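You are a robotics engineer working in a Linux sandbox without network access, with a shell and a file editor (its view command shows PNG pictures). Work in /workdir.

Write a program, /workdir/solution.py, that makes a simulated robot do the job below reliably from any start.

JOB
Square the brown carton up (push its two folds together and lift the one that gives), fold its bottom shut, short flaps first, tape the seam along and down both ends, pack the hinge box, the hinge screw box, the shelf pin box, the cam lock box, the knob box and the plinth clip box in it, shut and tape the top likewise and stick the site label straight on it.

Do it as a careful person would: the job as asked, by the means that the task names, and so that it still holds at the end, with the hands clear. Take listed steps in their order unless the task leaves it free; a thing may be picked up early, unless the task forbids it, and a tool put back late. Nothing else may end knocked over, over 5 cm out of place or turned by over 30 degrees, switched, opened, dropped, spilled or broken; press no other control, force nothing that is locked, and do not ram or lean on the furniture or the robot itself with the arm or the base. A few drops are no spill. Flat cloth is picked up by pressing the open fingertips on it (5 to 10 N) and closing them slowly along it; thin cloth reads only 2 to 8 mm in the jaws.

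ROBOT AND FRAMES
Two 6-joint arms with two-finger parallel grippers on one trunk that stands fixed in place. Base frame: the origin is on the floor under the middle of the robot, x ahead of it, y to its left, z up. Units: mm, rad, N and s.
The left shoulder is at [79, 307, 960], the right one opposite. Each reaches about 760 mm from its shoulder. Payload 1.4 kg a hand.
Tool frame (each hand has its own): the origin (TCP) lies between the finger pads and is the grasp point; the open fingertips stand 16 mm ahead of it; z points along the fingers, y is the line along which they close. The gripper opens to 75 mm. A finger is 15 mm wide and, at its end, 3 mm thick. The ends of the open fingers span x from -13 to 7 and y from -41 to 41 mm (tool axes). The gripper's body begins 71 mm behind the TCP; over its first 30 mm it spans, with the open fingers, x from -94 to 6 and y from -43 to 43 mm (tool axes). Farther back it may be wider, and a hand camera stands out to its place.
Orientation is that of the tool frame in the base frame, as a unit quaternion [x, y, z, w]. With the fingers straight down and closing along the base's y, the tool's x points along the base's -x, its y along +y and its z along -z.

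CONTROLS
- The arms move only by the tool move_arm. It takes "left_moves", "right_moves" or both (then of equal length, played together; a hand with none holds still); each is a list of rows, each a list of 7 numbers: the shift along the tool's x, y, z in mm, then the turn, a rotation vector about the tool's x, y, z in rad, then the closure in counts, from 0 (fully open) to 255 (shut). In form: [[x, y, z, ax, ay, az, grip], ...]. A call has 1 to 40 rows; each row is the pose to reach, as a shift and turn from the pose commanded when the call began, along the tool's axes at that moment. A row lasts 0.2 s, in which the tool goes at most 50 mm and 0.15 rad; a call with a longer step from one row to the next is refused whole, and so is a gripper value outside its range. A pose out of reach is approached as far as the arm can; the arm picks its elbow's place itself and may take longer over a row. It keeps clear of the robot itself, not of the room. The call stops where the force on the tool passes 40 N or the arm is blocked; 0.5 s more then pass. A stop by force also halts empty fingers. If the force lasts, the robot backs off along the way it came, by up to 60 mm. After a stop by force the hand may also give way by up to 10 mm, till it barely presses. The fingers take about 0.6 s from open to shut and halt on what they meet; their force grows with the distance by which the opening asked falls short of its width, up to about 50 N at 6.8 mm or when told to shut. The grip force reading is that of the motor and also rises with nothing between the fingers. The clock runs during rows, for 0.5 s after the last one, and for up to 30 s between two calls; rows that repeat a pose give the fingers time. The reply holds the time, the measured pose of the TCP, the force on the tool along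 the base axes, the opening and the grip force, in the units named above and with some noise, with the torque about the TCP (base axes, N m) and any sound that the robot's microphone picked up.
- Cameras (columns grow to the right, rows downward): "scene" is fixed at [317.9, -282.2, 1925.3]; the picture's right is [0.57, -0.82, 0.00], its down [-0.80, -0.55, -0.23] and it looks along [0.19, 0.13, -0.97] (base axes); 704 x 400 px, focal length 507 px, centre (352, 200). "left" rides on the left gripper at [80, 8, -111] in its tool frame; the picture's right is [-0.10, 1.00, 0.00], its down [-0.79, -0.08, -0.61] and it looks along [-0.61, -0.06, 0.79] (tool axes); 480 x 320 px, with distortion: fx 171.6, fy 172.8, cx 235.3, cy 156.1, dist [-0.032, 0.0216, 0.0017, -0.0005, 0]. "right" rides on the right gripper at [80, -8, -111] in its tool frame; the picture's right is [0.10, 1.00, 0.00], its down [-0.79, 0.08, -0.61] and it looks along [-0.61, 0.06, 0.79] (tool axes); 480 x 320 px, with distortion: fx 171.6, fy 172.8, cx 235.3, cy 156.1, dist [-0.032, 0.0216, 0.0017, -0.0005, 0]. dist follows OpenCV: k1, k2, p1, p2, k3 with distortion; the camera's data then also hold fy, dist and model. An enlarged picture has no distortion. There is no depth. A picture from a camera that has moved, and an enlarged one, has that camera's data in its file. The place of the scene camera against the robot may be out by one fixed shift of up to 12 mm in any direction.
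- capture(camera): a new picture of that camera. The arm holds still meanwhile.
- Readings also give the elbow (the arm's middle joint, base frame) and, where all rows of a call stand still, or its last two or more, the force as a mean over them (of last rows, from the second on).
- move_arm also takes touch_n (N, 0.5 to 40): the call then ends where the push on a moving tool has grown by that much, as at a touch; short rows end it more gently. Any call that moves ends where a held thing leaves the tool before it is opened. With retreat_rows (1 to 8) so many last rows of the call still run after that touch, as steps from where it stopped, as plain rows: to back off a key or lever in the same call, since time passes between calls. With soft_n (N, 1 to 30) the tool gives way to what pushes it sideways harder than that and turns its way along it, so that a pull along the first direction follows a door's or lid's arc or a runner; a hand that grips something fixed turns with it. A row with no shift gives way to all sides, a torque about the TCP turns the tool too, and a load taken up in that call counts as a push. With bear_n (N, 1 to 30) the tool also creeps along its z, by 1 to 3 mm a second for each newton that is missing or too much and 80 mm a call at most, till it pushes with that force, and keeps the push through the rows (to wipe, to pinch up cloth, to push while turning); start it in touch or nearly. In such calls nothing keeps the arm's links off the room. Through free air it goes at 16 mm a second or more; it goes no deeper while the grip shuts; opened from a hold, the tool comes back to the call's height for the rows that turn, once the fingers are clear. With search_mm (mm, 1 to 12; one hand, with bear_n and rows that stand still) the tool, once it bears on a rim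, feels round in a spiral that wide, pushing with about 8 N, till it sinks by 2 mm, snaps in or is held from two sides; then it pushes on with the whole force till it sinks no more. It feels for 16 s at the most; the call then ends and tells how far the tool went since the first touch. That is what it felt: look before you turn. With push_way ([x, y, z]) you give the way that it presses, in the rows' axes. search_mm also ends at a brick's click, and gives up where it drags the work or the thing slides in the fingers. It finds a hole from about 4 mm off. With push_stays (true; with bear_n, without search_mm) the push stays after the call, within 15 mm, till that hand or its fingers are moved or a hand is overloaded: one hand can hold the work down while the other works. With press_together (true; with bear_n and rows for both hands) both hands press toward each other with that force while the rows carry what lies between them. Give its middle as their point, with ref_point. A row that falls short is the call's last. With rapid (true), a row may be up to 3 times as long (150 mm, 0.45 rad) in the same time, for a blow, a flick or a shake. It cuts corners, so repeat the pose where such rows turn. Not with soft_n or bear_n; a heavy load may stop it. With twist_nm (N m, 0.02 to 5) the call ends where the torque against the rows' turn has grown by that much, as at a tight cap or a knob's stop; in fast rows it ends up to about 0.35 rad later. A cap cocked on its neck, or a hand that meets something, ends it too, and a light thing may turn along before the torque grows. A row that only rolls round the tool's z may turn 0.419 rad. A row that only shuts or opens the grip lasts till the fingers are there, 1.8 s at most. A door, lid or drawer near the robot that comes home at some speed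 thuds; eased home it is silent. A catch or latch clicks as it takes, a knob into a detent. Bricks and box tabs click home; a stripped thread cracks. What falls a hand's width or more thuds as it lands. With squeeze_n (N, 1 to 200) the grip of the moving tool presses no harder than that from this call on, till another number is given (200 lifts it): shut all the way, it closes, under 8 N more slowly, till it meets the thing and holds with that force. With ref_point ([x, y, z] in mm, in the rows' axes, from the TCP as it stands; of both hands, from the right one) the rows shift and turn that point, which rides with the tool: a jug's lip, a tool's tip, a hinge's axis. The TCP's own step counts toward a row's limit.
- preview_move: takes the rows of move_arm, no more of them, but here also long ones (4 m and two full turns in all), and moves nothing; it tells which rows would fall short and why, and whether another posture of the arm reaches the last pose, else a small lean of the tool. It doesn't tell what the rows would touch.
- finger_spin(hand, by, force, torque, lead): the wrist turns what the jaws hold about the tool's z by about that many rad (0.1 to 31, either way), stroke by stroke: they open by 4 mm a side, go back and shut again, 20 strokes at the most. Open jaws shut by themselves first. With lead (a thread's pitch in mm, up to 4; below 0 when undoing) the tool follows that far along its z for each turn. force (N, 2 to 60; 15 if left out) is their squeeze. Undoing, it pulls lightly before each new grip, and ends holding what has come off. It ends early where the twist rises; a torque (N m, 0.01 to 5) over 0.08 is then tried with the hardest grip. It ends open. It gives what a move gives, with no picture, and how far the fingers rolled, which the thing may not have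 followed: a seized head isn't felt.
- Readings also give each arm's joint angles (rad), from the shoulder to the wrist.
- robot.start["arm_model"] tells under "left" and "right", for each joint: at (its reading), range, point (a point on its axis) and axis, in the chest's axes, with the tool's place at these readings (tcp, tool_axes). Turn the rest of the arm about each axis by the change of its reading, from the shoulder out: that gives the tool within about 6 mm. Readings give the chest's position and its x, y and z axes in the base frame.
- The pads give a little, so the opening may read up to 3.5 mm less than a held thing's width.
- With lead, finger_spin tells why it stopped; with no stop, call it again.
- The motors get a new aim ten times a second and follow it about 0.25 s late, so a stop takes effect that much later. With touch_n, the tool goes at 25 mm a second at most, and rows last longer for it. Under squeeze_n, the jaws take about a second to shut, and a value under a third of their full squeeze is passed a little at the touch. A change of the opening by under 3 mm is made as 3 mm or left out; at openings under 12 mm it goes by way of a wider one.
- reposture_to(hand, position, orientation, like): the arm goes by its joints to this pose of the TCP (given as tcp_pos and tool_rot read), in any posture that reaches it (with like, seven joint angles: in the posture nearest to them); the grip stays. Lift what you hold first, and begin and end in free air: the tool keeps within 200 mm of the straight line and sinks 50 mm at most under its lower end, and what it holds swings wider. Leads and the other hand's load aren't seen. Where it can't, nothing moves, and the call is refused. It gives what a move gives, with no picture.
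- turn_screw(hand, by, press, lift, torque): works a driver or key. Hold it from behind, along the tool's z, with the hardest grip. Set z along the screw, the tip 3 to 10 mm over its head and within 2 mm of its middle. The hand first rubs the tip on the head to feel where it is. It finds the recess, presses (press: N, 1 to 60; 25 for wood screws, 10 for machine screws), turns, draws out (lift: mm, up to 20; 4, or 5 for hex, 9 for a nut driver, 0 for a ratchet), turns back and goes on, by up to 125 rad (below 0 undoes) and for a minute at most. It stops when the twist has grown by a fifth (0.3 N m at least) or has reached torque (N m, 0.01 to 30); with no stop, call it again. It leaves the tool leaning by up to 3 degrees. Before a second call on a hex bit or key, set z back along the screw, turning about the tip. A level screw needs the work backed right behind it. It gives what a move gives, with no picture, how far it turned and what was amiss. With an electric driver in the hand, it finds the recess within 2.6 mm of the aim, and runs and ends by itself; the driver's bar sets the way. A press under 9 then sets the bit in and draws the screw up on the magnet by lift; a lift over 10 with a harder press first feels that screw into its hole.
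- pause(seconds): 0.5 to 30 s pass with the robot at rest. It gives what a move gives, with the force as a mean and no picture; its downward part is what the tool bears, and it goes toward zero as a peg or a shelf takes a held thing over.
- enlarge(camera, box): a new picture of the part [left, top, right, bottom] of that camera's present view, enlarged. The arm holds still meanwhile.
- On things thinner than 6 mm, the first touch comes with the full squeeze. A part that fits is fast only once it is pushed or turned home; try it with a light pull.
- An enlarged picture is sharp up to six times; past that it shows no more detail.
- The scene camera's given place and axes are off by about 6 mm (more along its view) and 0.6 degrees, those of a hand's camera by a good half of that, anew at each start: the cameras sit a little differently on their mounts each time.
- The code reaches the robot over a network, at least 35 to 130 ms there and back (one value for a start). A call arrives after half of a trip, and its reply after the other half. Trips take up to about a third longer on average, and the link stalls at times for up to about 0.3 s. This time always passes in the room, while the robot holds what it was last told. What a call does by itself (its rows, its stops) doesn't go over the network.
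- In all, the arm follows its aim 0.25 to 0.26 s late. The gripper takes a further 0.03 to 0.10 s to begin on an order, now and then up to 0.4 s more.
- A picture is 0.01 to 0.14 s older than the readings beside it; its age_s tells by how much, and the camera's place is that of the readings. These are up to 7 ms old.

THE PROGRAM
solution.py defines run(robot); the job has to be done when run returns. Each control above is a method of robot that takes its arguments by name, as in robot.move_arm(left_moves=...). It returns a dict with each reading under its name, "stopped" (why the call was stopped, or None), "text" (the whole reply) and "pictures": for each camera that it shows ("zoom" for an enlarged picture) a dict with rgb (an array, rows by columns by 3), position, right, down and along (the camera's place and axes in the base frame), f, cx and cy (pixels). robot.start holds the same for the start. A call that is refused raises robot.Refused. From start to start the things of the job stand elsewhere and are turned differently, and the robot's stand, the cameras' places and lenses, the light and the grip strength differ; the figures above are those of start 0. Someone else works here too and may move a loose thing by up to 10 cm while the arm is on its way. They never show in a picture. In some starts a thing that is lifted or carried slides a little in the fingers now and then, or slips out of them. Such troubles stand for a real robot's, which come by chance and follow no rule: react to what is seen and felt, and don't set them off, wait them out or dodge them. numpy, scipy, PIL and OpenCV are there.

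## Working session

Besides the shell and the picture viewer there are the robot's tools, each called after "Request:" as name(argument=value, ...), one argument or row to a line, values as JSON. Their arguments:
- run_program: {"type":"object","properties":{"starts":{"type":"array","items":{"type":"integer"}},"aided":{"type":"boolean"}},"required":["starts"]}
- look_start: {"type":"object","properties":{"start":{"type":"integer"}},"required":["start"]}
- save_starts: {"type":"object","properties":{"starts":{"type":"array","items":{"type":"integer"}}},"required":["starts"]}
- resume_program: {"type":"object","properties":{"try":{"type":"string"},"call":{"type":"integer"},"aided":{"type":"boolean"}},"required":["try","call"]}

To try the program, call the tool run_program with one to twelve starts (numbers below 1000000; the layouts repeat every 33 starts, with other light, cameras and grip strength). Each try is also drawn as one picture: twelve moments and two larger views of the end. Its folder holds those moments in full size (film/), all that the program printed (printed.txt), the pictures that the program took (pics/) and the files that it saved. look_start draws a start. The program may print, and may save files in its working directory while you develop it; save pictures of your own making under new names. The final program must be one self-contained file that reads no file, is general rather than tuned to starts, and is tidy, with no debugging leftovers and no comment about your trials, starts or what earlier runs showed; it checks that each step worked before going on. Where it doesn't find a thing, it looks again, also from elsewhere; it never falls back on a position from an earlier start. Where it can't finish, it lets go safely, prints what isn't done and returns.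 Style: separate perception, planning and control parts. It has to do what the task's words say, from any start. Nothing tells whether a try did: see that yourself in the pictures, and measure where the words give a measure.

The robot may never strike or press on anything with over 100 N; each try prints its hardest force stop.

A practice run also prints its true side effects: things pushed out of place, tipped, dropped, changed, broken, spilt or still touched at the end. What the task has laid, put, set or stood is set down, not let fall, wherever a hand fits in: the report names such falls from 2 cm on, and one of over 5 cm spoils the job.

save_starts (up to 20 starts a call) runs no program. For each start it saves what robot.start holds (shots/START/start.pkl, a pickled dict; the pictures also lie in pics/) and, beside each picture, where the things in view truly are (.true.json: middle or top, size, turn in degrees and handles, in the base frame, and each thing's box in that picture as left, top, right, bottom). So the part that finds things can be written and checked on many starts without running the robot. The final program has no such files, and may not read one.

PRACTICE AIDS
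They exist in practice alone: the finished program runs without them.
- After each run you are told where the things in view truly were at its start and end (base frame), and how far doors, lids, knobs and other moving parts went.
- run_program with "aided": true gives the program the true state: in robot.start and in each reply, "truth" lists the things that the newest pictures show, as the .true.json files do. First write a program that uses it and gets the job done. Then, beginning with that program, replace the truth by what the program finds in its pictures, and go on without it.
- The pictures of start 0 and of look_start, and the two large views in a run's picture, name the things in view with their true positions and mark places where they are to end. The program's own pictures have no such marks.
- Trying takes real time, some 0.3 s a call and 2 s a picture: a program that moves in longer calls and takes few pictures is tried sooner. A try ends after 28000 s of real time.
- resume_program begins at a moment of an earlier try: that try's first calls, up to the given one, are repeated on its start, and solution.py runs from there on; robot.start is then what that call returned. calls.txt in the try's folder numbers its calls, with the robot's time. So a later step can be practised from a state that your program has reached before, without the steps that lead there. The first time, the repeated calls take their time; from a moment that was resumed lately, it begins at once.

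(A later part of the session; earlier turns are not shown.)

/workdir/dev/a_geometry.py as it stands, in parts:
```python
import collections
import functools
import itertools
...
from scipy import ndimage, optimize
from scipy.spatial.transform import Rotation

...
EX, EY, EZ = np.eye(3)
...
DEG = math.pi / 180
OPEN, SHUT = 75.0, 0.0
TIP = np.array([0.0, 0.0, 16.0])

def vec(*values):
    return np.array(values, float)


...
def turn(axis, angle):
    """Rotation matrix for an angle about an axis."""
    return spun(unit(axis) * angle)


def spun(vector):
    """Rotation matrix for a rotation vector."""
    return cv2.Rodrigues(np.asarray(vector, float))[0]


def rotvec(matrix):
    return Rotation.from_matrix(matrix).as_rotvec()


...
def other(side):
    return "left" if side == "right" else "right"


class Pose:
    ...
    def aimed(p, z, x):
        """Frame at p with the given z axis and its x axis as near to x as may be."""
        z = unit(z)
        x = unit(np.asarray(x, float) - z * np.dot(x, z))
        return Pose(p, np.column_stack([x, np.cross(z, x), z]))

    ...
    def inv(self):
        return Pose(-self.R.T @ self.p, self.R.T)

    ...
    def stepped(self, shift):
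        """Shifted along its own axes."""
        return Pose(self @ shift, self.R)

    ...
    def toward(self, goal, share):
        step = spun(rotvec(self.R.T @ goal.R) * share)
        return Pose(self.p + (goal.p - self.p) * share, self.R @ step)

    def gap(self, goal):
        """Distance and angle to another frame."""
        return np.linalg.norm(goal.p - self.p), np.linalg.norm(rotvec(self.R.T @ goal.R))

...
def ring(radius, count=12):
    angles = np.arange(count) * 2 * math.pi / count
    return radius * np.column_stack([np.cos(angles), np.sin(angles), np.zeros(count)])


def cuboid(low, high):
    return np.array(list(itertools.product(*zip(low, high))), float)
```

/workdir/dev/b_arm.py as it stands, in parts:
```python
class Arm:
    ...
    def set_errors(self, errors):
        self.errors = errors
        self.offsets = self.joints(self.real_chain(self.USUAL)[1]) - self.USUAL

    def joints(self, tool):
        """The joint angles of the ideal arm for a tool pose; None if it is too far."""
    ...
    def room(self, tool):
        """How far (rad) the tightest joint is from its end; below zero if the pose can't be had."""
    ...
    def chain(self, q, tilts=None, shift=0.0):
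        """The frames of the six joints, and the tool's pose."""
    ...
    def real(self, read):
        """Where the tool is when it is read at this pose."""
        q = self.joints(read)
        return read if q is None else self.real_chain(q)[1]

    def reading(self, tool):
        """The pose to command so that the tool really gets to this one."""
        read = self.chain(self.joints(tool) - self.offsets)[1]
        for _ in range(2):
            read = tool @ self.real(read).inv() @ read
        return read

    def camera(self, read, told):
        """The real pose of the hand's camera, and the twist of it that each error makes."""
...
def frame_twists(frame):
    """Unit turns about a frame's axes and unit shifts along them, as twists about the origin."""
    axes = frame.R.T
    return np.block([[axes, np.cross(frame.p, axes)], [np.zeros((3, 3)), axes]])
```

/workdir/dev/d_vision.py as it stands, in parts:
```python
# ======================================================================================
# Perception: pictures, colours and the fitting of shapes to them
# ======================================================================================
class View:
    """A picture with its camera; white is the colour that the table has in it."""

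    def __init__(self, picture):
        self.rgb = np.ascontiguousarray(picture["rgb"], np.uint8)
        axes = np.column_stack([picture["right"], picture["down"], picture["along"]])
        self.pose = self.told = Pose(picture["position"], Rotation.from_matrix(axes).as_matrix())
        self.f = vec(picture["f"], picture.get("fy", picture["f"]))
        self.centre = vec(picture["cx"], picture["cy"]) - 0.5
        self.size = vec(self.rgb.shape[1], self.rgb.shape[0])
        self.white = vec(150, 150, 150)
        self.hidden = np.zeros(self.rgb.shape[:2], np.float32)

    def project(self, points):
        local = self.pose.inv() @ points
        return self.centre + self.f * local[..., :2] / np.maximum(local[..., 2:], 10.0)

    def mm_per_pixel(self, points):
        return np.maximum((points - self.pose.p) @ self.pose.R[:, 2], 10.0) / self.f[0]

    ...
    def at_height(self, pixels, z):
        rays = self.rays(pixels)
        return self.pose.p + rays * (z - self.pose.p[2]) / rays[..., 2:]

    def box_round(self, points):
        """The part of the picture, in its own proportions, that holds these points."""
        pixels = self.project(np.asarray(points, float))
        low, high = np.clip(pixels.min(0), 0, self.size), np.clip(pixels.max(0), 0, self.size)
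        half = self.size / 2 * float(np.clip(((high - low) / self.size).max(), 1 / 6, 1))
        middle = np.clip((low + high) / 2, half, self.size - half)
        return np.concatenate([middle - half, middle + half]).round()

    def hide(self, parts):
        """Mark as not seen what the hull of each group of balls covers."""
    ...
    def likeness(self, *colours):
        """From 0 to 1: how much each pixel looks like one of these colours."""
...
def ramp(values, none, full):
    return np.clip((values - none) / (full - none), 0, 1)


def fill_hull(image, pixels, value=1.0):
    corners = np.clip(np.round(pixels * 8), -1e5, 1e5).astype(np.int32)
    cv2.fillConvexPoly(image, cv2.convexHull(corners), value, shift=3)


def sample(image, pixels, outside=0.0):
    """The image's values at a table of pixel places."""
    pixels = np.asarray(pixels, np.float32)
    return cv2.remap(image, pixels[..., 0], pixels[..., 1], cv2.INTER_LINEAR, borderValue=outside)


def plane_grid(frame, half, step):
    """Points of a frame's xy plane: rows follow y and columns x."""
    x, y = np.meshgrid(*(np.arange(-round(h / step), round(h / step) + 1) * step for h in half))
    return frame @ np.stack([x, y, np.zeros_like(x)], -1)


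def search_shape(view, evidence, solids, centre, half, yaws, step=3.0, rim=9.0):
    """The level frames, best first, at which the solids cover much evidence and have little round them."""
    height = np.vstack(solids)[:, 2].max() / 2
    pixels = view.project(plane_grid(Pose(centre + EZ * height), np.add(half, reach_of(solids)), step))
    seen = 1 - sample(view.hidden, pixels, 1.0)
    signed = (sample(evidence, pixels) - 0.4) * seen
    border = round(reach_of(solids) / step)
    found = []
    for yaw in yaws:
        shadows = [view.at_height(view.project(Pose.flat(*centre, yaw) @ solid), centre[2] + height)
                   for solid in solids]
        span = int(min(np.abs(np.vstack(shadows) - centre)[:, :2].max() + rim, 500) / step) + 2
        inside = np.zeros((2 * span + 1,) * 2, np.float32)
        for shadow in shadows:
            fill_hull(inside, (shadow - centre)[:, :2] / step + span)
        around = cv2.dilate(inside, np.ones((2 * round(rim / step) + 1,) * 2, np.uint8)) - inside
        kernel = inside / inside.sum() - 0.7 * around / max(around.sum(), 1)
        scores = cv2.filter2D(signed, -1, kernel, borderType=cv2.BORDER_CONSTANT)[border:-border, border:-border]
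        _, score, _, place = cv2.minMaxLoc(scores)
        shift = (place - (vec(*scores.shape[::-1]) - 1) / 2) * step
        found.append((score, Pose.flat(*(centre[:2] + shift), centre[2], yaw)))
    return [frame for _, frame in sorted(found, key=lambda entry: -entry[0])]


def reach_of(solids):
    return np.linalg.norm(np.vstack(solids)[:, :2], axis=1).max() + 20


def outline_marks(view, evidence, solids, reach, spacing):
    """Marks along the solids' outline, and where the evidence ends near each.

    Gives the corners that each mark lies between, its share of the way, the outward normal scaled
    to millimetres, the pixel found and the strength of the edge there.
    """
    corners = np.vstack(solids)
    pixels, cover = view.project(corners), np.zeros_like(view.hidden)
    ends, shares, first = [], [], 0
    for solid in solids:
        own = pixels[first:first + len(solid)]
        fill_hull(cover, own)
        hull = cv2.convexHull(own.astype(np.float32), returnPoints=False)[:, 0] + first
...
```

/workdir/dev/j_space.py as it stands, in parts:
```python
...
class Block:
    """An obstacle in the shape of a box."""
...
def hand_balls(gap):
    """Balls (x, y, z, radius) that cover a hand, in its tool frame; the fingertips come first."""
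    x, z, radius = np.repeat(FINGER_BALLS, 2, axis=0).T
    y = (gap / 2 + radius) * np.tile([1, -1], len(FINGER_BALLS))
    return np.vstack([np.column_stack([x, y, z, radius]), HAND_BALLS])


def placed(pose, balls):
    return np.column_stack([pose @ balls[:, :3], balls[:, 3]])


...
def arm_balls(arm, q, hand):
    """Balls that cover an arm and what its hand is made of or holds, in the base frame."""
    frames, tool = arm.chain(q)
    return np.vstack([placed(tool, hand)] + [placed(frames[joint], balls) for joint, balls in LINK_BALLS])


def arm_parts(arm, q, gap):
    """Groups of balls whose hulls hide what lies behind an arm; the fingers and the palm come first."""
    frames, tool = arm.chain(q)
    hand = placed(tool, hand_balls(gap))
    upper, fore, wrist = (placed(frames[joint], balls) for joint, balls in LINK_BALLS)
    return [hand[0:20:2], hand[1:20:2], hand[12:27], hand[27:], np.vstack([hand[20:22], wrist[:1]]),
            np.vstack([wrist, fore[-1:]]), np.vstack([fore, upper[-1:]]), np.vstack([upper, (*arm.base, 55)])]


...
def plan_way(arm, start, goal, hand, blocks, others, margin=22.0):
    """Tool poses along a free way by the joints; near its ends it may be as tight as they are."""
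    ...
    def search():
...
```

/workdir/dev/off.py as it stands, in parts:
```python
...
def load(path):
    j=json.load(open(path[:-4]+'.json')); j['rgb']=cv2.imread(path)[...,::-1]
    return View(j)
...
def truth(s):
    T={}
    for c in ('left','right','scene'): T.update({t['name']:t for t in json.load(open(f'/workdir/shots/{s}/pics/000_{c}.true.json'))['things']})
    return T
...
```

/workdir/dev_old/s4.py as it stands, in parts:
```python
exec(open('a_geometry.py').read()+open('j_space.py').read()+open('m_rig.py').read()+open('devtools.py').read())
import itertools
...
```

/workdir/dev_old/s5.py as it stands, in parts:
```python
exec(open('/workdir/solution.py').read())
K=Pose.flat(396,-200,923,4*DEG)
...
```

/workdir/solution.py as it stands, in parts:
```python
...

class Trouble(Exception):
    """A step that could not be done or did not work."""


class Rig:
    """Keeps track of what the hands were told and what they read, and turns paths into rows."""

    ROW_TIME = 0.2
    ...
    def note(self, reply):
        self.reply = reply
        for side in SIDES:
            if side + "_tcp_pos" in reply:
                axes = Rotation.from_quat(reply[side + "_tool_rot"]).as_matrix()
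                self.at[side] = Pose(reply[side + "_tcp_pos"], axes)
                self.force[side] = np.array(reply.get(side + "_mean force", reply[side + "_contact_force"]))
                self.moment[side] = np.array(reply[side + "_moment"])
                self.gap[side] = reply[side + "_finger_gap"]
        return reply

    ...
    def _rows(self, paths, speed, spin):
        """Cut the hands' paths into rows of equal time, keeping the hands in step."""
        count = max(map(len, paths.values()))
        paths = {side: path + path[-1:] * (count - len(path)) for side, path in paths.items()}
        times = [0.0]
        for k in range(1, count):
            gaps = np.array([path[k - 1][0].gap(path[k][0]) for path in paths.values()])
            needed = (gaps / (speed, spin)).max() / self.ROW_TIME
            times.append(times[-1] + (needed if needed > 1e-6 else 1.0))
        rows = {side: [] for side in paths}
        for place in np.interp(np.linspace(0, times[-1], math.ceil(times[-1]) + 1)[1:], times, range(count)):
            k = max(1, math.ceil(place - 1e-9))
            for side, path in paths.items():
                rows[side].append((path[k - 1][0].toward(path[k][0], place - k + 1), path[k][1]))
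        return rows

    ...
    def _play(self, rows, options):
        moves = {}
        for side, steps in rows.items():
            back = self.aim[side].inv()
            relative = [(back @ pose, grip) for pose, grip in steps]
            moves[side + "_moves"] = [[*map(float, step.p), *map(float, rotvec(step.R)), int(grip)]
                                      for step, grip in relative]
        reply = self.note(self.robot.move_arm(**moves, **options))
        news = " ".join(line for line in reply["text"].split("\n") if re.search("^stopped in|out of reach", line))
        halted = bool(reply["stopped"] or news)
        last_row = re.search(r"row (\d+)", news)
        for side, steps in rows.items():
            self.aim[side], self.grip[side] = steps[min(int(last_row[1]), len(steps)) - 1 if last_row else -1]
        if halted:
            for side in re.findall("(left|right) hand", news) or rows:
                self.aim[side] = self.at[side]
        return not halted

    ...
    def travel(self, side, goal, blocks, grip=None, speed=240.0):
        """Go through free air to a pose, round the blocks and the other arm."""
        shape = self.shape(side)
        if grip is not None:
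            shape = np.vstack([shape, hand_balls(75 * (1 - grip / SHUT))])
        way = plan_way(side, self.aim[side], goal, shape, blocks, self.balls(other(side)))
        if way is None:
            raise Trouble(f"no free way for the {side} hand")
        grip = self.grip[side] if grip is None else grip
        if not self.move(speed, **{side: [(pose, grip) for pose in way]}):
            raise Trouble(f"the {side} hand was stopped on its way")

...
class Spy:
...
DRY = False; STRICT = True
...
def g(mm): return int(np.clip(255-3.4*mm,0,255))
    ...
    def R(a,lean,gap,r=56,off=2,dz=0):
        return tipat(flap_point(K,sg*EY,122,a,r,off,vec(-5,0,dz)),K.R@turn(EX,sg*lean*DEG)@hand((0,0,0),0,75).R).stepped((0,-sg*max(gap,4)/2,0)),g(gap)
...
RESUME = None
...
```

```bash
cd /workdir/dev; python3 - <<'E'
s=open('d_vision.py').read()
i=s.index('def search_shape')
s=s[:i]+'''def search_shape(view, evidence, solids, centre, half, yaws, step=3.0, rim=9.0):
    """Scored level frames, best first, at which the solids cover much evidence and have little round them."""
    height = centre[2] + np.vstack(solids)[:, 2].mean()
    shadows = [[view.at_height(view.project(Pose.flat(*centre, yaw) @ solid), height)[:, :2] - centre[:2]
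                for solid in solids] for yaw in yaws]
    span = int(min(max(np.abs(np.vstack(shadow)).max() for shadow in shadows) + rim, 450) / step) + 2
    pixels = view.project(plane_grid(Pose((*centre[:2], height)), np.add(half, span * step), step))
    signed = (sample(evidence, pixels) - 0.4) * (1 - sample(view.hidden, pixels, 1.0))
    found = []
    for yaw, shadow in zip(yaws, shadows):
        inside = np.zeros((2 * span + 1,) * 2, np.float32)
        for part in shadow:
            fill_hull(inside, part / step + span)
        around = cv2.dilate(inside, np.ones((2 * round(rim / step) + 1,) * 2, np.uint8)) - inside
        kernel = inside / max(inside.sum(), 1) - 0.7 * around / max(around.sum(), 1)
        scores = cv2.filter2D(signed, -1, kernel, borderType=cv2.BORDER_CONSTANT)[span:-span, span:-span]
        _, score, _, place = cv2.minMaxLoc(scores)
        shift = (place - (vec(*scores.shape[::-1]) - 1) / 2) * step
        found.append((score, Pose.flat(*(centre[:2] + shift), centre[2], yaw)))
    return sorted(found, key=lambda entry: -entry[0])


class Marks:
    """Points along the outline of convex solids, and where the evidence ends near each of them."""

    def __init__(self, view, evidence, solids, reach, spacing):
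        self.view = view
        corners = np.vstack(solids)
        pixels, cover = view.project(corners), np.zeros_like(view.hidden)
        ends, shares, first = [(0, 1)], [0.5], 0
        for solid in solids:
            own = pixels[first:first + len(solid)]
            fill_hull(cover, own)
            hull = cv2.convexHull(own.astype(np.float32), returnPoints=False)[:, 0] + first
            for a, b in zip(hull, np.roll(hull, -1)):
                length = np.linalg.norm(pixels[b] - pixels[a]) * view.mm_per_pixel(corners[a])
                count = min(round(length / spacing), 60)
                ends += [(a, b)] * count
                shares += [(k + 0.5) / count for k in range(count)]
            first += len(solid)
        self.ends, self.shares = np.array(ends), np.array(shares)[:, None]
        points = self.points(corners)
        along = pixels[self.ends[:, 1]] - pixels[self.ends[:, 0]]
        normals = along[:, ::-1] * (1, -1) / (np.linalg.norm(along, axis=1, keepdims=True) + 1e-9)
        marks, scale = view.project(points), view.mm_per_pixel(points)[:, None]
        offsets = np.arange(-reach - 4, reach + 4.1, 0.5)
        lines = marks[:, None] + (normals / scale)[:, None] * offsets[:, None]
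        covered = sample(view.hidden, lines, 1.0) > 0.1
        keep = (sample(cover, (marks + 2.5 * normals)[None])[0] < 0.5) & (scale[:, 0] * view.f[0] > 40)
        keep &= ~covered[:, np.abs(offsets) <= 3].any(1) & (np.arange(len(keep)) > 0)
        falls = -ndimage.gaussian_filter1d(sample(evidence, lines), 2.5, axis=1, order=1) * 6.3
        falls[ndimage.maximum_filter1d(covered, 9, axis=1)] = 0
        best = np.argmax(falls * (1 - 0.5 * np.abs(offsets) / reach), axis=1)[keep]
        self.ends, self.shares, self.normals = self.ends[keep], self.shares[keep], (normals * scale)[keep]
        self.found, self.strong = lines[keep, best], falls[keep, best] > 0.25

    def points(self, corners):
        return corners[self.ends[:, 0]] * (1 - self.shares) + corners[self.ends[:, 1]] * self.shares

    def misses(self, corners):
        """How many millimetres the outline of these corners lies outside each clear edge."""
        return np.sum((self.view.project(self.points(corners)) - self.found) * self.normals, 1)[self.strong]


Fit = collections.namedtuple("Fit", "values agreement spread")


def fit_shape(sights, solids_of, values, leeway, reaches=(10, 5, 3), spacing=8.0):
    """Adjust a shape's values till its outline lies on the evidence in each (view, evidence) pair.

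    The fit tells the share of the visible outline that agrees, and how well each value is known.
    """
    start = values = np.array(values, float)
    leeway = np.array(leeway, float)
    for reach in reaches:
        solids = solids_of(values)
        marks = [Marks(view, evidence, solids, reach, spacing) for view, evidence in sights]

        def misses(trial):
            corners = np.vstack(solids_of(trial))
            return np.concatenate([mark.misses(corners) for mark in marks])

        missed = misses(values)
        slopes = np.column_stack([misses(values + nudge) - missed for nudge in np.diag(leeway) / 100]) * 100
        step, knowledge = robust_step(slopes, missed, (values - start) / leeway, max(1.0, reach / 4))
        values = values + step * leeway
    agreeing = np.sum(np.abs(misses(values)) < 2.5) / max(sum(len(mark.strong) for mark in marks), 12)
    return Fit(values, agreeing, np.sqrt(np.diag(np.linalg.inv(knowledge))) * leeway)


def robust_step(slopes, misses, strays, tolerance):
    """The step that removes the misses, outliers aside, and keeps the values near their prior."""
    step = np.zeros(len(strays))
    for widening in (4, 2, 1, 1):
        weights = 0.25 / (1 + ((misses + slopes @ step) / (tolerance * widening)) ** 2)
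        knowledge = slopes.T @ (slopes * weights[:, None]) + np.eye(len(step))
        step = -np.linalg.solve(knowledge, slopes.T @ (weights * misses) + strays)
    return step, knowledge
'''
open('d_vision.py','w').write(s)
E
cat > e_things.py <<'E'


# ======================================================================================
# Perception: the things of the job
# ======================================================================================

class Thing:
    """Something on the table. Its place is a level frame on the table, or None while unknown."""

    colours = ()
    spacing, grid, enough = 4.0, 3.0, 0.45

    def __init__(self, name, solids=()):
        self.name, self.shape, self.place = name, list(solids), None

    def solids(self):
        """Convex solids, as corners in the frame of its place, that make up what is seen of it."""
        return self.shape

    def corners(self):
        return self.place @ np.vstack(self.solids())

    def blocks(self):
        corners = np.vstack(self.solids())
        return [Block(self.place, corners.min(0), corners.max(0))]

    def evidence(self, view):
        return view.likeness(*self.colours)

    def fit(self, sights, frame):
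        def solids_of(values):
            return [Pose.flat(*values[:2], frame.p[2], values[2]) @ solid for solid in self.solids()]
        return fit_shape(sights, solids_of, (*frame.p[:2], frame.yaw), (30, 30, 0.5), spacing=self.spacing)

    def adopt(self, values, height):
        self.place = Pose.flat(*values[:2], height, values[2])

    def locate(self, views, centre, half, yaws):
        """Search the views round a point of the table; True if it was made out there."""
        sights = [(view, self.evidence(view)) for view in views]
        frames = [frame for sight in sights
                  for score, frame in search_shape(*sight, self.solids(), centre, half, yaws, self.grid)[:3]
                  if score > 0.1]
        fits = [self.fit(sights, frame) for frame in frames]
        fits = [fit for fit in fits if fit.agreement > self.enough and fit.spread[:2].max() < 2.0]
        if fits:
            self.adopt(max(fits, key=lambda fit: fit.agreement).values, centre[2])
        return bool(fits)


class Box(Thing):
    """A small printed box; x lies along its length."""

    KINDS = (("knob box", "black", (76, 46, 38)), ("hinge box", "blue", (78, 52, 36)),
             ("cam lock box", "green", (74, 50, 34)), ("plinth clip box", "orange", (68, 44, 34)),
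             ("hinge screw box", "red", (70, 46, 32)), ("shelf pin box", "yellow", (62, 42, 28)))

    def __init__(self, name, colour, size):
        super().__init__(name, [cuboid((-0.5, -0.5, 0), (0.5, 0.5, 1)) * size])
        self.colours, (self.length, self.width, self.height) = (colour,), size

    def evidence(self, view):
        """Its colour, with the gaps that its print leaves filled."""
        colour = super().evidence(view)
        return np.maximum(colour, 0.8 * ndimage.binary_fill_holes(colour > 0.3)).astype(np.float32)


class Carton(Thing):
    """The carton. In its own frame y runs along the seam and z toward the end being worked on.

    While it lies, that end faces the robot. Its spread is the angle between its walls, and its
    flaps are the angles of the left, right, near and far flap of that end.
    """

    HALF_LENGTH, HALF_WIDTH, HALF_HEIGHT, FLAP = 122.0, 87.0, 51.0, 85.0
    colours = ("brown",)
    spacing, grid = 8.0, 5.0

    def __init__(self):
        super().__init__("carton")
        self.lying, self.other_end_shut = True, False
        self.spread, self.flaps = 2 * DEG, np.zeros(4)
        self.doubt = np.full(5, 0.01)

    def depth(self):
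        """From the middle of its walls to its other end."""
        return self.HALF_HEIGHT + (2 if self.other_end_shut else self.FLAP)

    def middle(self, spread):
        if self.lying:
            return Pose((0, 0, 4 + 85 * math.sin(spread)), turn(EY, -math.pi / 2))
        return Pose((0, 0, self.depth()))

    def top(self):
        """While it stands: the frame at the middle of the long flaps' creases."""
        return self.place.stepped((0, 0, self.depth() + self.HALF_HEIGHT))

    def solids(self, spread=None, flaps=None):
        spread, flaps = (self.spread, self.flaps) if spread is None else (spread, flaps)
        sine, middle, panels = math.sin(spread), self.middle(spread), []
        across, along = vec(2 + 85 * sine, -85 * math.cos(spread), 0), EY * (120 + 2 * sine)
        for centre, half, height, flap in zip((along, -along, -across, across), (across, -across, along, -along),
                                              (47, 47, 51, 51), flaps):
            wall, width = middle @ Pose.aimed(centre, EZ, half), np.linalg.norm(half)
            panels.append(wall @ cuboid((-width, -2, -height), (width, 2, height)))
            leaf = cuboid((3 - width, -2, 0), (width - 3, 2, self.FLAP))
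            panels.append(wall @ Pose((0, 0, height), turn(EX, flap)) @ leaf)
            panels.append(wall @ Pose((0, 0, -height), turn(EX, math.pi / (1 + self.other_end_shut))) @ leaf)
        return panels

    def fit(self, sights, frame):
        def solids_of(values):
            place = Pose.flat(*values[:2], frame.p[2], values[2])
            return [place @ solid for solid in self.solids(values[3], values[4:])]
        return fit_shape(sights, solids_of, (*frame.p[:2], frame.yaw, self.spread, *self.flaps),
                         (30, 30, 0.3, *self.doubt), (20, 12, 6, 3), self.spacing)

    def adopt(self, values, height):
        super().adopt(values, height)
        self.spread, self.flaps = values[3], values[4:]


class Gun(Thing):
    """The tape gun, lying on its side; x runs from its handle to its head."""

    MIDDLE_HEIGHT, HANDLE_Y = 29.0, -16.0
    ROLL, ROLL_RADIUS, ROLLER, ROLLER_RADIUS = vec(31, 5.5, 0), 54.0, vec(137, -56, 0), 12.0
    WEIGHT, BALANCE = 4.6, vec(10, 0, 0)
    colours = ("red", "amber")
    spacing, grid = 6.0, 4.0

    def __init__(self):
        roll = np.vstack([ring(self.ROLL_RADIUS, 24) + self.ROLL + EZ * z for z in (5, 53)])
        super().__init__("tape gun", [roll, cuboid((-175, -28, 14), (-31, -4, 44))])

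    def frame(self):
        return self.place.stepped((0, 0, self.MIDDLE_HEIGHT))

    def blocks(self):
        return [Block(self.place, (-177, -30, 0), (-20, 0, 46)), Block(self.place, (-20, -45, 0), (82, 57, 58)),
                Block(self.place, (80, -70, 0), (150, -20, 58))]


class Label(Thing):
    """The site label on its feeder; x runs along it, away from its free end."""

    LENGTH, WIDTH, HEIGHT = 114.0, 76.0, 75.0
    enough = 0.5

    def __init__(self):
        super().__init__("site label", [cuboid((-57, -38, self.HEIGHT), (57, 38, self.HEIGHT + 0.3))])

    def evidence(self, view):
        """White paper, with its print filled in."""
        red, blue, light = view.tone
        paper = ramp(light, -0.45, 0.15) * ramp(np.hypot(red, blue), 0.25, 0.15)
        size = 2 * round(3.0 / view.mm_per_pixel(view.at_height(view.size / 2, 800))) + 1
        return cv2.morphologyEx(paper.astype(np.float32), cv2.MORPH_CLOSE, np.ones((min(size, 21),) * 2, np.uint8))

    def blocks(self):
        return [Block(self.place, (-33, -60, 0), (85, 60, 75)), Block(self.place, (-57, -38, 70), (0, 38, 76))]


class Card(Thing):
    """The leaning instruction card, known by its brown drawings; x points to its back."""

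    LEAN = Pose((0, 0, 0), turn(EY, 27 * DEG))
    DRAWINGS = ((150, 215), (50, 215), (-55, 215), (-155, 215), (150, 130), (50, 130), (-55, 130),
                (115, 45), (-100, 45))
    colours = ("brown", "amber")

    def __init__(self):
        disc = Pose.aimed((0, 0, 0), EX, EY) @ ring(28)
        super().__init__("instruction card", [self.LEAN @ (disc + (0, y, z)) for y, z in self.DRAWINGS])

    def locate(self, views, centre, half, yaws):
        evidence = self.evidence(views[0])
        for reach in (half, (60, 60), (30, 30)):
            score, place = search_shape(views[0], evidence, self.shape, centre, reach, yaws, 5.0, 15.0)[0]
            centre = place.p
        self.place = place if score > 0.3 else None
        return self.place is not None

    def blocks(self):
        return [Block(self.place @ self.LEAN, (-5, -215, 0), (60, 215, 302))]


def table_colour(views, height):
    """The colour of the table: the commonest light grey where the work lies."""
    colours = []
    for view in views:
        pixels = view.project(plane_grid(Pose((500, -170, height)), (130, 420), 6))
        colours.append(sample(view.rgb, pixels)[sample(view.hidden, pixels, 1.0) < 0.1].astype(float))
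    colours = np.vstack(colours)
    return np.median(colours[(np.ptp(colours, axis=1) < 0.27 * colours.max(1)) & (colours.max(1) > 60)], 0)


def table_edge(views, height, nearest):
    """The x of the table's near edge: where the light falls off, just before the nearest thing."""
    points = plane_grid(Pose((nearest - 50, -200, height)), (90, 300), 2)
    falls = np.zeros(points.shape[1])
    for view in views:
        pixels = view.project(points)
        red, blue, light = (sample(part.astype(np.float32), pixels) for part in view.tone)
        plain = ndimage.minimum_filter1d(sample(view.hidden, pixels, 1.0) < 0.1, 9, axis=1)
        plain &= np.roll((np.hypot(red, blue) < 0.08) & (np.abs(light) < 0.3), -5, axis=1)
        falls += np.sum(np.clip(ndimage.gaussian_filter1d(light, 1.0, axis=1, order=1), -0.03, 0.03) * plain, 0)
    return points[0, np.argmax(falls), 0]


class World:
    """What is known of the table and the things on it."""

    STAND = (Block(Pose(), (-70, -410, 800), (170, 410, 892)), Block(Pose(), (-70, -35, 800), (0, 35, 1800)),
             Block(Pose(), (5, 245, 870), (115, 355, 990)), Block(Pose(), (5, -355, 870), (115, -245, 990)))

    def __init__(self):
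        self.height, self.edge = 740.0, 170.0
        self.carton, self.gun, self.label, self.card = Carton(), Gun(), Label(), Card()
        self.boxes = [Box(*kind) for kind in Box.KINDS]
        self.surveyed = False

    def things(self):
        return [thing for thing in (self.carton, self.gun, self.label, self.card, *self.boxes) if thing.place]

    def blocks(self, *without):
        """Everything that the arms have to keep clear of; before the survey, all that might be there."""
        table = Pose((0, 0, self.height))
        blocks = [Block(table, (self.edge, -1100, -60), (1100, 700, 0 if self.surveyed else 95)), *self.STAND]
        if not self.card.place:
            blocks += [Block(table, (580, -600, 0), (1000, 150, 280))]
        return blocks + [block for thing in self.things() if thing not in without for block in thing.blocks()]
E
cat > f_calibration.py <<'E'


# ======================================================================================
# Perception: bringing the cameras and the arms into agreement
# ======================================================================================

class Calibration:
    """Finds the errors of both arms and the scene camera that make all views show the things alike.

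    The unknowns, each in units of its expected spread, are the arms' errors, the scene camera's
    drift, the table's height, the things' places, and a little play of its own for every view.
    """

    def __init__(self, arms, views, things, height):
        self.arms, self.views, self.things = arms, views, things
        self.first_places, self.first_height = [thing.place for thing in things], height
        spreads = {side: Arm.ERROR_SPREAD for side in SIDES}
        spreads.update(scene=np.repeat((0.7 * DEG, 9.0), 3), height=vec(8.0))
        spreads.update({thing: vec(40, 40, 0.1) for thing in things})
        spreads.update({view: np.repeat((0.15 * DEG, 0.5), 3) / (1 if view.camera in SIDES else 30) for view in views})
        ends = np.cumsum([len(spread) for spread in spreads.values()])
        self.slots = {key: slice(end - len(spread), end) for (key, spread), end in zip(spreads.items(), ends)}
        self.spread = np.concatenate(list(spreads.values()))
        self.values = np.zeros(len(self.spread))
        self.evidence = {(view, thing): thing.evidence(view) for view in views for thing in things}
        self.twists, self.drift, self.height = {}, Pose(), height

    def solve(self):
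        """Returns, for each hand, the number of its views that agree well with the result."""
        self.apply()
        for half in (75, 20):
            self.improve([self.rough_marks(view, thing, half) for view, thing in self.evidence], 6.0)
        for reach in (12, 7, 4, 3):
            pairs = [self.fine_marks(view, thing, reach) for view, thing in self.evidence]
            self.improve(pairs, max(1.0, reach / 4))
        close = collections.Counter()
        for pair in pairs:
            close[pair[0]] += np.sum(np.abs(self.equations(*pair)[1]) < 1.5)
        return {side: sum(view.camera == side and count > 60 for view, count in close.items()) for side in SIDES}

    def apply(self):
        self.height = self.first_height + self.values[self.slots["height"]][0]
        for side in SIDES:
            self.arms[side].set_errors(self.values[self.slots[side]])
        for thing, place in zip(self.things, self.first_places):
            x, y, yaw = self.values[self.slots[thing]]
            thing.place = Pose.flat(place.p[0] + x, place.p[1] + y, self.height, place.yaw + yaw)
        for view in self.views:
            if view.camera in SIDES:
                pose, self.twists[view] = self.arms[view.camera].camera(view.read, view.told)
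            else:
                drift = self.values[self.slots["scene"]]
                self.drift = Pose(view.told.p + drift[3:], spun(drift[:3])) @ Pose(-view.told.p)
                pose = self.drift @ view.told
                self.twists[view] = frame_twists(Pose(pose.p))
            play = self.values[self.slots[view]]
            view.pose = pose @ Pose(play[3:], spun(play[:3]))

    def rough_marks(self, view, thing, half):
        """Where a search finds the middle of a thing, as two marks; none if it isn't plain to see."""
        middle, count = np.vstack(thing.solids()).mean(0), 0
        found = thing.place
        if sample(view.hidden, view.project(thing.place @ middle)[None, None], 1.0)[0, 0] < 0.5:
            score, found = search_shape(view, self.evidence[view, thing], thing.solids(), thing.place.p,
                                        (half, half), [thing.place.yaw], thing.grid)[0]
            count = 2 * (score > 0.5)
        normals = np.eye(2)[:count] * view.mm_per_pixel(thing.place @ middle)
        return view, thing, np.tile(middle, (count, 1)), normals, np.tile(view.project(found @ middle), (count, 1))

    def fine_marks(self, view, thing, reach):
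        solids = thing.solids()
        marks = Marks(view, self.evidence[view, thing], [thing.place @ solid for solid in solids], reach, thing.spacing)
        strong = marks.strong
        return view, thing, marks.points(np.vstack(solids))[strong], marks.normals[strong], marks.found[strong]

    def equations(self, view, thing, own_points, normals, found):
        """How the marks' misses change with each unknown, and the misses."""
        points = thing.place @ own_points
        local = view.pose.inv() @ points
        flat = normals * view.f / local[:, 2:]
        ways = np.column_stack([flat, -np.sum(flat * local[:, :2], 1) / local[:, 2]]) @ view.pose.R.T
        wrenches = np.hstack([np.cross(points, ways), ways])
        slopes = np.zeros((len(points), len(self.values)))
        slopes[:, self.slots[view.camera]] = -wrenches @ self.twists[view].T
        slopes[:, self.slots[view]] = -wrenches @ frame_twists(view.pose).T
        slopes[:, self.slots[thing]] = wrenches @ frame_twists(Pose(thing.place.p))[[3, 4, 2]].T
        slopes[:, self.slots["height"]] = ways[:, 2:]
        return slopes * self.spread, np.sum((view.project(points) - found) * normals, 1)

    def improve(self, pairs, tolerance):
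        slopes, misses = zip(*(self.equations(*pair) for pair in pairs))
        step, _ = robust_step(np.vstack(slopes), np.concatenate(misses), self.values / self.spread, tolerance)
        self.values = self.values + step * self.spread
        self.apply()
E
mv j_space.py c_space.py
cat > m_rig.py <<'E'


# ======================================================================================
# Control: the robot's calls in terms of real poses in the base frame
# ======================================================================================

class Hand:
    """What one hand was told and what it reads."""

    def __init__(self, side):
        self.side, self.arm = side, Arm(side)
        self.read = self.told = self.aim = self.gap = None
        self.opening, self.load, self.in_step = OPEN, np.zeros((0, 4)), False

    @property
    def at(self):
        return self.arm.real(self.read)

    def push(self, part=TIP):
        """The force that a part of the hand exerts, judged by how far the soft arm is held off its aim."""
        return self.arm.push(self.read, self.told, part)

    def shape(self):
        """Balls that cover the hand and its load, in the tool frame."""
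        return np.vstack([hand_balls(self.gap), self.load])

    def balls(self):
        return arm_balls(self.arm, self.arm.joints(self.read) + self.arm.offsets, self.shape())


class Rig:
    """Turns paths of the hands into the robot's calls."""

    ROW_TIME = 0.2

    def __init__(self, robot):
        self.robot, self.heard = robot, []
        self.hands = {side: Hand(side) for side in SIDES}
        self.left, self.right = self.hands.values()
        self.note(robot.start)
        for hand in self.hands.values():
            hand.told = hand.aim = hand.read

    def note(self, reply):
        for side, hand in self.hands.items():
            hand.read = Pose(reply[side + "_tcp_pos"], Rotation.from_quat(reply[side + "_tool_rot"]).as_matrix())
            hand.gap = reply[side + "_finger_gap"]
        for sounds in re.findall("heard: (.*)", reply["text"]):
            self.heard += sounds.split(", ")
        return reply

    def move(self, speed=200.0, spin=0.6, settle=0, left=None, right=None, **options):
        """Go through waypoints, each a pose, an opening or a pair of them; False if it was stopped."""
        paths = {hand: self._waypoints(hand, path)
                 for hand, path in ((self.left, left), (self.right, right)) if path is not None}
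        rows = self._rows(paths, speed, spin)
        for hand in rows:
            rows[hand] += rows[hand][-1:] * settle
            allowed = min(-0.03, hand.arm.room(hand.aim) - 0.01)
            if any(hand.arm.room(pose) < max(allowed, -0.5) for pose, _ in rows[hand]):
                raise Trouble(f"the {hand.side} hand cannot reach that far")
        while any(rows.values()):
            count = min(self._rows_in_one_call(hand, rows[hand]) for hand in rows)
            if not self._play({hand: rows[hand][:count] for hand in rows}, options):
                return False
            rows = {hand: rows[hand][count:] for hand in rows}
        return True

    @staticmethod
    def _waypoints(hand, path):
        points = [(hand.aim, hand.opening)]
        for goal in path if isinstance(path, list) else [path]:
            if isinstance(goal, Pose):
                goal = (goal, points[-1][1])
            points.append(goal if isinstance(goal, tuple) else (points[-1][0], goal))
        return points

    def _rows(self, paths, speed, spin):
        """Cut the hands' paths into rows of equal time, keeping the hands in step."""
        count = max(map(len, paths.values()))
        paths = {hand: path + path[-1:] * (count - len(path)) for hand, path in paths.items()}
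        times = [0.0]
        for k in range(1, count):
            gaps = np.array([path[k - 1][0].gap(path[k][0]) for path in paths.values()])
            needed = (gaps / (speed, spin)).max() / self.ROW_TIME
            times.append(times[-1] + (needed if needed > 1e-6 else 1.0))
        rows = {hand: [] for hand in paths}
        for place in np.interp(np.linspace(0, times[-1], math.ceil(times[-1]) + 1)[1:], times, range(count)):
            k = max(1, math.ceil(place - 1e-9))
            for hand, path in paths.items():
                rows[hand].append((path[k - 1][0].toward(path[k][0], place - k + 1), path[k][1]))
        return rows

    @staticmethod
    def _rows_in_one_call(hand, rows):
        for count, (pose, _) in enumerate(rows[:40]):
            if hand.aim.gap(pose)[1] > 2.0:
                return count
        return min(40, len(rows))

    def _play(self, rows, options):
        told = {hand: [hand.arm.reading(pose) for pose, _ in steps] for hand, steps in rows.items()}
        moves = {}
        for hand, steps in rows.items():
            shifts = [hand.told.inv() @ pose for pose in told[hand]]
            moves[hand.side + "_moves"] = [[*shift.p.tolist(), *rotvec(shift.R).tolist(), self._closure(opening)]
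                                           for shift, (_, opening) in zip(shifts, steps)]
        try:
            reply = self.note(self.robot.move_arm(**moves, **options))
        except self.robot.Refused as refusal:
            raise Trouble(f"a move was refused: {refusal}") from refusal
        news = " ".join(line for line in reply["text"].split("\n") if re.search("^stopped in|out of reach", line))
        last_row = re.search(r"row (\d+)", news)
        for hand, steps in rows.items():
            last = min(int(last_row[1]), len(steps)) - 1 if last_row else -1
            (hand.aim, hand.opening), hand.told = steps[last], told[hand][last]
        if not (reply["stopped"] or news):
            return True
        for hand in [self.hands[side] for side in re.findall("(left|right) hand", news)] or rows:
            hand.told, hand.aim, hand.in_step = hand.read, hand.at, False
        return False

    @staticmethod
    def _closure(opening):
        return round(255 * (1 - min(max(opening / OPEN, 0), 1)))

    def travel(self, hand, goal, blocks, opening=None, speed=220.0):
        """Go through free air to a pose, round the blocks and the other arm."""
        opening = hand.opening if opening is None else opening
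        shape = hand.shape() if opening == hand.opening else np.vstack([hand.shape(), hand_balls(opening)])
        for margin in (22.0, 35.0):
            way = plan_way(hand.arm, hand.aim, goal, shape, blocks, self.hands[other(hand.side)].balls(), margin)
            if way is None:
                raise Trouble(f"there is no free way for the {hand.side} hand")
            if self.move(speed, **{hand.side: [(pose, opening) for pose in way]}):
                return self.get_in_step(hand)
        raise Trouble(f"the {hand.side} hand was stopped on its way")

    def get_in_step(self, hand):
        """After a stop the robot's own aim is only roughly known; a move by the joints sets it anew."""
        if not hand.in_step:
            with contextlib.suppress(self.robot.Refused):
                self.note(self.robot.reposture_to(hand=hand.side, position=hand.told.p.tolist(),
                                                  orientation=Rotation.from_matrix(hand.told.R).as_quat().tolist()))
                hand.in_step = True
E
sed -i 's/^import functools/import contextlib\nimport functools/' a_geometry.py
python3 - <<'E'
s=open('a_geometry.py').read().replace('\n\ndef vec(','''

class Trouble(Exception):
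    """A step that could not be done or did not work."""


def vec(''',1); open('a_geometry.py','w').write(s)
s=open('d_vision.py').read().replace('''    def __init__(self, picture):
        self.rgb''','''    def __init__(self, picture, camera="scene", read=None):
        self.camera, self.read = camera, read
        self.rgb'''); open('d_vision.py','w').write(s)
E
cat > n_lookout.py <<'E'


# ======================================================================================
# Control: looking
# ======================================================================================

class Lookout:
    """Takes the pictures and keeps the world up to date with them."""

    ASIDE = {"left": (75, -15, 115, 65, 0, 0), "right": (-100, -15, 115, 65, 0, 0)}
    SURVEY_POSTURES = {
        "left": ((-5, 10, 100, 10, -45, 105), (-60, 0, 145, 15, 50, 100), (-10, -10, 90, 75, 0, 15),
                 (-30, 10, 70, 80, -20, -15), (-35, -10, 100, 55, -20, -55), (-50, 10, 105, 15, 5, -100),
                 (-15, 10, 130, -15, -50, -95), (20, 0, 120, 80, -50, -105)),
        "right": ((-70, 10, 115, 55, 60, 95), (-25, -10, 145, 65, 65, 85), (-5, 10, 135, -30, 70, 100),
                  (55, -10, 130, 20, -15, 65), (15, 10, 100, 45, 0, -10), (75, -5, 145, 75, -65, -55),
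                  (55, 10, 90, 70, -20, -105), (-5, -5, 125, -15, 60, -85))}
    ANY_YAW, SLIGHT_YAW = np.arange(0, 180, 15) * DEG, np.arange(-48, 49, 8) * DEG

    def __init__(self, rig, world):
        self.rig, self.world, self.drift, self.whites = rig, world, Pose(), {}
        self.wide = {camera: View(picture, camera) for camera, picture in rig.robot.start["pictures"].items()}
        self.seats = {side: hand.read.inv() @ self.wide[side].told for side, hand in rig.hands.items()}

    def whole(self, camera):
        """The camera's whole view as it is placed now, without a new picture."""
        wide = self.wide[camera]
        wide.pose = self.rig.hands[camera].at @ self.seats[camera] if camera in SIDES else self.drift @ wide.told
        return wide

    def view(self, camera, points=None):
        """A new picture of the part of a camera's view that holds these points."""
        wide, hand = self.whole(camera), self.rig.hands.get(camera)
        box = (0, 0, *wide.size) if points is None else wide.box_round(points)
        reply = self.rig.robot.enlarge(camera=camera, box=[int(value) for value in box])
        view = View(reply["pictures"]["zoom"], camera, hand and hand.read)
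        view.pose = hand.arm.camera(hand.read, view.told)[0] if hand else self.drift @ view.told
        view.white = self.whites.get(camera, view.white)
        for each in self.rig.hands.values():
            parts = arm_parts(each.arm, each.arm.joints(each.read) + each.arm.offsets, each.at, each.gap)
            view.hide(parts[:3] if each is hand else parts + [placed(each.at, each.load)])
        return view

    def region(self, centre, half, height):
        return cuboid((-half[0], -half[1], 0), (*half, height)) + centre

    def step_aside(self, hand):
        self.rig.travel(hand, hand.arm.chain(vec(*self.ASIDE[hand.side]) * DEG)[1], self.world.blocks())

    def searches(self):
        """For each thing, the middle and half size of the part of the table to search, and its yaws."""
        world, z = self.world, self.world.height
        searches = {box: (vec(480, 140, z), (290, 300), self.ANY_YAW) for box in world.boxes}
        searches[world.carton] = (vec(460, -280, z), (200, 220), self.SLIGHT_YAW)
        searches[world.gun] = (vec(500, -610, z), (220, 200), self.SLIGHT_YAW)
        searches[world.label] = (vec(620, 60, z), (180, 220), self.SLIGHT_YAW)
        searches[world.card] = (vec(700, -220, z), (250, 250), self.SLIGHT_YAW / 2)
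        return searches

    def survey(self):
        """Look at the table from above and from both hands, calibrate, and locate everything."""
        rig, world = self.rig, self.world
        for hand in (rig.right, rig.left):
            self.step_aside(hand)
        self.whites["scene"] = table_colour([self.view("scene")], world.height)
        overviews = [self.view("scene", self.region((x, y, world.height), half, 60))
                     for x, y, half in ((480, 140, (270, 270)), (480, -400, (280, 370)), (740, -220, (260, 400)))]
        close = {side: self.tour(hand) for side, hand in rig.hands.items()}
        views = overviews + close["left"] + close["right"]
        landmarks = [thing for thing in (world.carton, *world.boxes[1:]) if self.discover(thing, views)]
        calibration = Calibration({side: hand.arm for side, hand in rig.hands.items()}, views, landmarks, world.height)
        if min(calibration.solve().values()) < 5:
            raise Trouble("the cameras do not agree on what lies on the table")
        self.drift, world.height = calibration.drift, calibration.height
        for hand in rig.hands.values():
            hand.aim = hand.arm.real(hand.told)
        for thing in self.searches():
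            if thing not in landmarks and not self.discover(thing, views) and thing is not world.card:
                raise Trouble(f"the {thing.name} is nowhere to be seen")
        world.edge = table_edge(views, world.height, min(thing.corners()[:, 0].min() for thing in world.things()))
        world.surveyed = True

    def tour(self, hand):
        """Pictures of the table from a hand in a round of postures."""
        views = []
        for posture in self.SURVEY_POSTURES[hand.side]:
            self.rig.travel(hand, hand.arm.chain(vec(*posture) * DEG)[1], self.world.blocks())
            self.rig.note(self.rig.robot.pause(seconds=0.5))
            views.append(self.view(hand.side))
        self.step_aside(hand)
        self.whites[hand.side] = table_colour(views, self.world.height)
        for view in views:
            view.white = self.whites[hand.side]
        return views

    def discover(self, thing, views):
        """Search the views one by one, the one that shows most of the thing's part of the table first."""
        centre, half, yaws = self.searches()[thing]
        area = plane_grid(Pose(centre), half, 30)

        def worth(view):
            seen = 1 - sample(view.hidden, view.project(area), 1.0).mean()
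            return seen + (view.camera == "scene") * 0.4 - 0.1 * view.mm_per_pixel(centre)

        return any(thing.locate([view], centre, half, yaws) for view in sorted(views, key=worth, reverse=True)[:8])
E
python3 - <<'E'
s=open('c_space.py').read().replace('def arm_parts(arm, q, gap):','def arm_parts(arm, q, tool, gap):').replace('''    frames, tool = arm.chain(q)
    hand = placed(tool, hand_balls(gap))''','''    frames, hand = arm.chain(q)[0], placed(tool, hand_balls(gap))'''); open('c_space.py','w').write(s)
E
cat > devtools.py <<'E'


# ---------------- development aids (not part of the final program) ----------------
import pickle, json, time, sys, io, zlib
np.set_printoptions(precision=1, suppress=True, linewidth=170)
_LOG = []; DRY = False; STRICT = False; _G = globals()
def log(*a):
    _LOG.append(' '.join(f'{x:.2f}' if isinstance(x, float) else str(x) for x in a))
    with open('log.txt', 'w') as f: f.write('\n'.join(_LOG) + '\n')
def I(v): return ','.join(str(int(round(x))) for x in v)

class Spy:
    def __init__(self, robot, n0=0):
        self._r = robot; self.n = n0; self.Refused = robot.Refused; self.start = robot.start
        self.truth = {t['name']: t for t in robot.start.get('truth', [])}; self.fresh = list(self.truth); self.clock = 0
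    def __getattr__(self, name):
        f = getattr(self._r, name)
        def call(**k):
            r = f(**k); self.n += 1
            self.clock = r.get('clock', self.clock)
            if r.get('truth'):
                self.truth.update({t['name']: t for t in r['truth']}); self.fresh = [t['name'] for t in r['truth']]
            extra = [l for l in r['text'].split('\n') if not l.startswith(('clock', 'left_', 'right_', 'chest', 'taken', 'left joints', 'right joints', 'stops so far'))]
            if extra and name not in ('enlarge',): log('   !!', self.n, ' | '.join(extra).replace('; the commanded pose is now the measured one','').replace(', approached as far as the arm can',''))
            if r.get('stopped') and STRICT: raise RuntimeError(r['stopped'])
            return r
        return call

class _P(pickle.Pickler):
    def persistent_id(self, o):
        if isinstance(o, type) and _G.get(o.__name__) is o and o.__name__ != 'Rotation': return o.__name__
        if isinstance(o, Spy): return 'ROBOT'
def dumps(o):
    b = io.BytesIO(); _P(b).dump(o); return zlib.compress(b.getvalue(), 3)
def loads(b, robot=None):
    class U(pickle.Unpickler):
        def persistent_load(self, k): return robot if k == 'ROBOT' else _G[k]
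    return U(io.BytesIO(zlib.decompress(b))).load()

def checkpoint(job, name):
    job.rig.note(job.rig.robot.pause(seconds=0.5))
    for v in job.eyes.wide.values(): v.rgb = None
    with open(f'cp_{name}.pkl', 'wb') as f: f.write(dumps((job.rig.robot.n, job)))
    log('== checkpoint', name, 'call', job.rig.robot.n, f't{job.rig.robot.clock:.0f}')

def begin(robot):
    spy = Spy(robot)
    if not RESUME: job = Job(spy)
    else: spy.n, job = loads(RESUME, spy)
    _G['JOB'] = job
    return job

def st(tag, sides=SIDES):
    rig = JOB.rig
    log(f'[{rig.robot.n}] {tag}', *[f'| {s[0]} tip {I(h.at @ TIP)} lag {I(h.at.p - h.aim.p)} push {I(h.push())} g{h.gap:.1f}' for s, h in rig.hands.items() if s in sides])

def zoom(centre, radius, camera='scene'):
    v = JOB.eyes.whole(camera); c = np.array(centre, float)
    return JOB.eyes.view(camera, [c + v.pose.R[:, 1] * radius, c - v.pose.R[:, 1] * radius])

def carton_truth():
    r = JOB.rig.robot; T = r.truth; out = []
    for n in sorted(r.fresh):
        t = T[n]
        if n == 'brown carton': out.append(f"carton {I(t['centre'])} yaw {t['yaw']} tilt {t['tilt']}")
        elif 'carton' in n and 'now' in t and (abs(t['now']) > 1.5): out.append(''.join(w[0] for w in n.split()[2:]) + f" {t['now']:.0f}")
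    if out: log('    truth:', ', '.join(out))
E
cat > build.py <<'E'
import sys,glob
# usage: build.py exp.py [checkpoint.pkl]   |  build.py final
parts=sorted(glob.glob('/workdir/dev/[a-z]_*.py'))
src=''.join(open(p).read() for p in parts)
if sys.argv[1]=='final':
    src=''.join(l for l in src.splitlines(True) if not l.rstrip().endswith('# dev'))
else:
    src+=open('/workdir/dev/devtools.py').read()+'\nRESUME = %r\n'%(open(sys.argv[2],'rb').read() if len(sys.argv)>2 else None)+open(sys.argv[1]).read()
compile(src,'solution.py','exec')
open('/workdir/solution.py','w').write(src)
E
cat > exp/k2.py <<'E'
class Job:
    def __init__(s,robot): s.rig=Rig(robot); s.world=World(); s.eyes=Lookout(s.rig,s.world)
def run(robot):
    job=begin(robot); V=[]; view=Lookout.view
    def spy(s,*a): V.append(view(s,*a)); return V[-1]
    Lookout.view=spy
    def stop(*a): raise Trouble('x')
    Lookout.discover=stop
    try: job.eyes.survey()
    except Trouble as e: log(e)
    open('views.pkl','wb').write(dumps((job,V,job.rig.robot.truth)))
E
cat > dry.py <<'E'
# dry.py: run /workdir/solution.py against an ideal robot (no physics)
import pickle,sys,os,numpy as np
os.chdir('/tmp'); G={}; exec(compile(open('/workdir/solution.py').read(),'/workdir/solution.py','exec'),G)
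Pose,Rotation,SIDES=G['Pose'],G['Rotation'],G['SIDES']
class Fake:
    class Refused(Exception): pass
    def __init__(s):
        s.start=pickle.load(open(f'/workdir/shots/{sys.argv[1] if len(sys.argv)>1 else 7}/start.pkl','rb')); s.pics=s.start['pictures']; s.clock=0
        s.P={h:Pose(s.start[h+'_tcp_pos'],Rotation.from_quat(s.start[h+'_tool_rot']).as_matrix()) for h in SIDES}; s.g={h:0 for h in SIDES}
        if G['RESUME']:
            H=G['loads'](G['RESUME'])[1].rig.hands; s.P={h:H[h].told for h in SIDES}; s.g={h:255-H[h].opening*3.4 for h in SIDES}
        s.start.update(s.r())
    def r(s):
        d=dict(stopped=None,text='clock',clock=s.clock)
        for h in SIDES: d.update({h+'_tcp_pos':s.P[h].p,h+'_tool_rot':Rotation.from_matrix(s.P[h].R).as_quat(),h+'_contact_force':[0,0,0],h+'_moment':[0,0,0],h+'_finger_gap':75*(1-s.g[h]/255)})
        return d
    def move_arm(s,**k):
        for h in SIDES:
            if h+'_moves' in k:
                P=[Pose()]+[Pose(r[:3],G['spun'](r[3:6])) for r in k[h+'_moves']]; g=np.max([a.gap(b) for a,b in zip(P,P[1:])],0); assert g[0]<50 and g[1]<.15,g
                r=k[h+'_moves'][-1]; s.P[h]=s.P[h]@P[-1]; s.g[h]=r[6]; n=len(k[h+'_moves'])
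        s.clock+=n*.2+.6; return s.r()
    def reposture_to(s,hand,position,orientation): s.P[hand]=Pose(position,Rotation.from_quat(orientation).as_matrix()); return s.r()
    def pause(s,seconds): return s.r()
    def capture(s,camera): return dict(pictures=s.pics,text='clock')
    def enlarge(s,camera,box): return dict(pictures={'zoom':s.pics[camera]},text='clock')
G['DRY']=True
G['log']=lambda *a: print(*[f'{x:.2f}' if isinstance(x,float) else x for x in a]) if str(a[0]).strip().startswith(('??','plan')) else None
f=Fake(); G['run'](f); print('dry ok',round(f.clock),'s')
E
python3 build.py exp/k2.py; for s in 0 1 2 3 4 5 6 8 9 12 14 15 16 17 18 19; do timeout 100 python3 dry.py $s; cat /tmp/log.txt; done 2>&1 | grep -v '^x' | tr '\n' ' '
```

```text
dry ok 69 s cat: /tmp/log.txt: No such file or directory dry ok 69 s cat: /tmp/log.txt: No such file or directory dry ok 69 s cat: /tmp/log.txt: No such file or directory dry ok 69 s cat: /tmp/log.txt: No such file or directory dry ok 69 s cat: /tmp/log.txt: No such file or directory dry ok 69 s cat: /tmp/log.txt: No such file or directory dry ok 69 s cat: /tmp/log.txt: No such file or directory dry ok 69 s cat: /tmp/log.txt: No such file or directory dry ok 69 s cat: /tmp/log.txt: No such file or directory dry ok 69 s cat: /tmp/log.txt: No such file or directory dry ok 69 s cat: /tmp/log.txt: No such file or directory dry ok 69 s cat: /tmp/log.txt: No such file or directory dry ok 69 s cat: /tmp/log.txt: No such file or directory dry ok 69 s cat: /tmp/log.txt: No such file or directory dry ok 69 s cat: /tmp/log.txt: No such file or directory dry ok 69 s cat: /tmp/log.txt: No such file or directory 
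```

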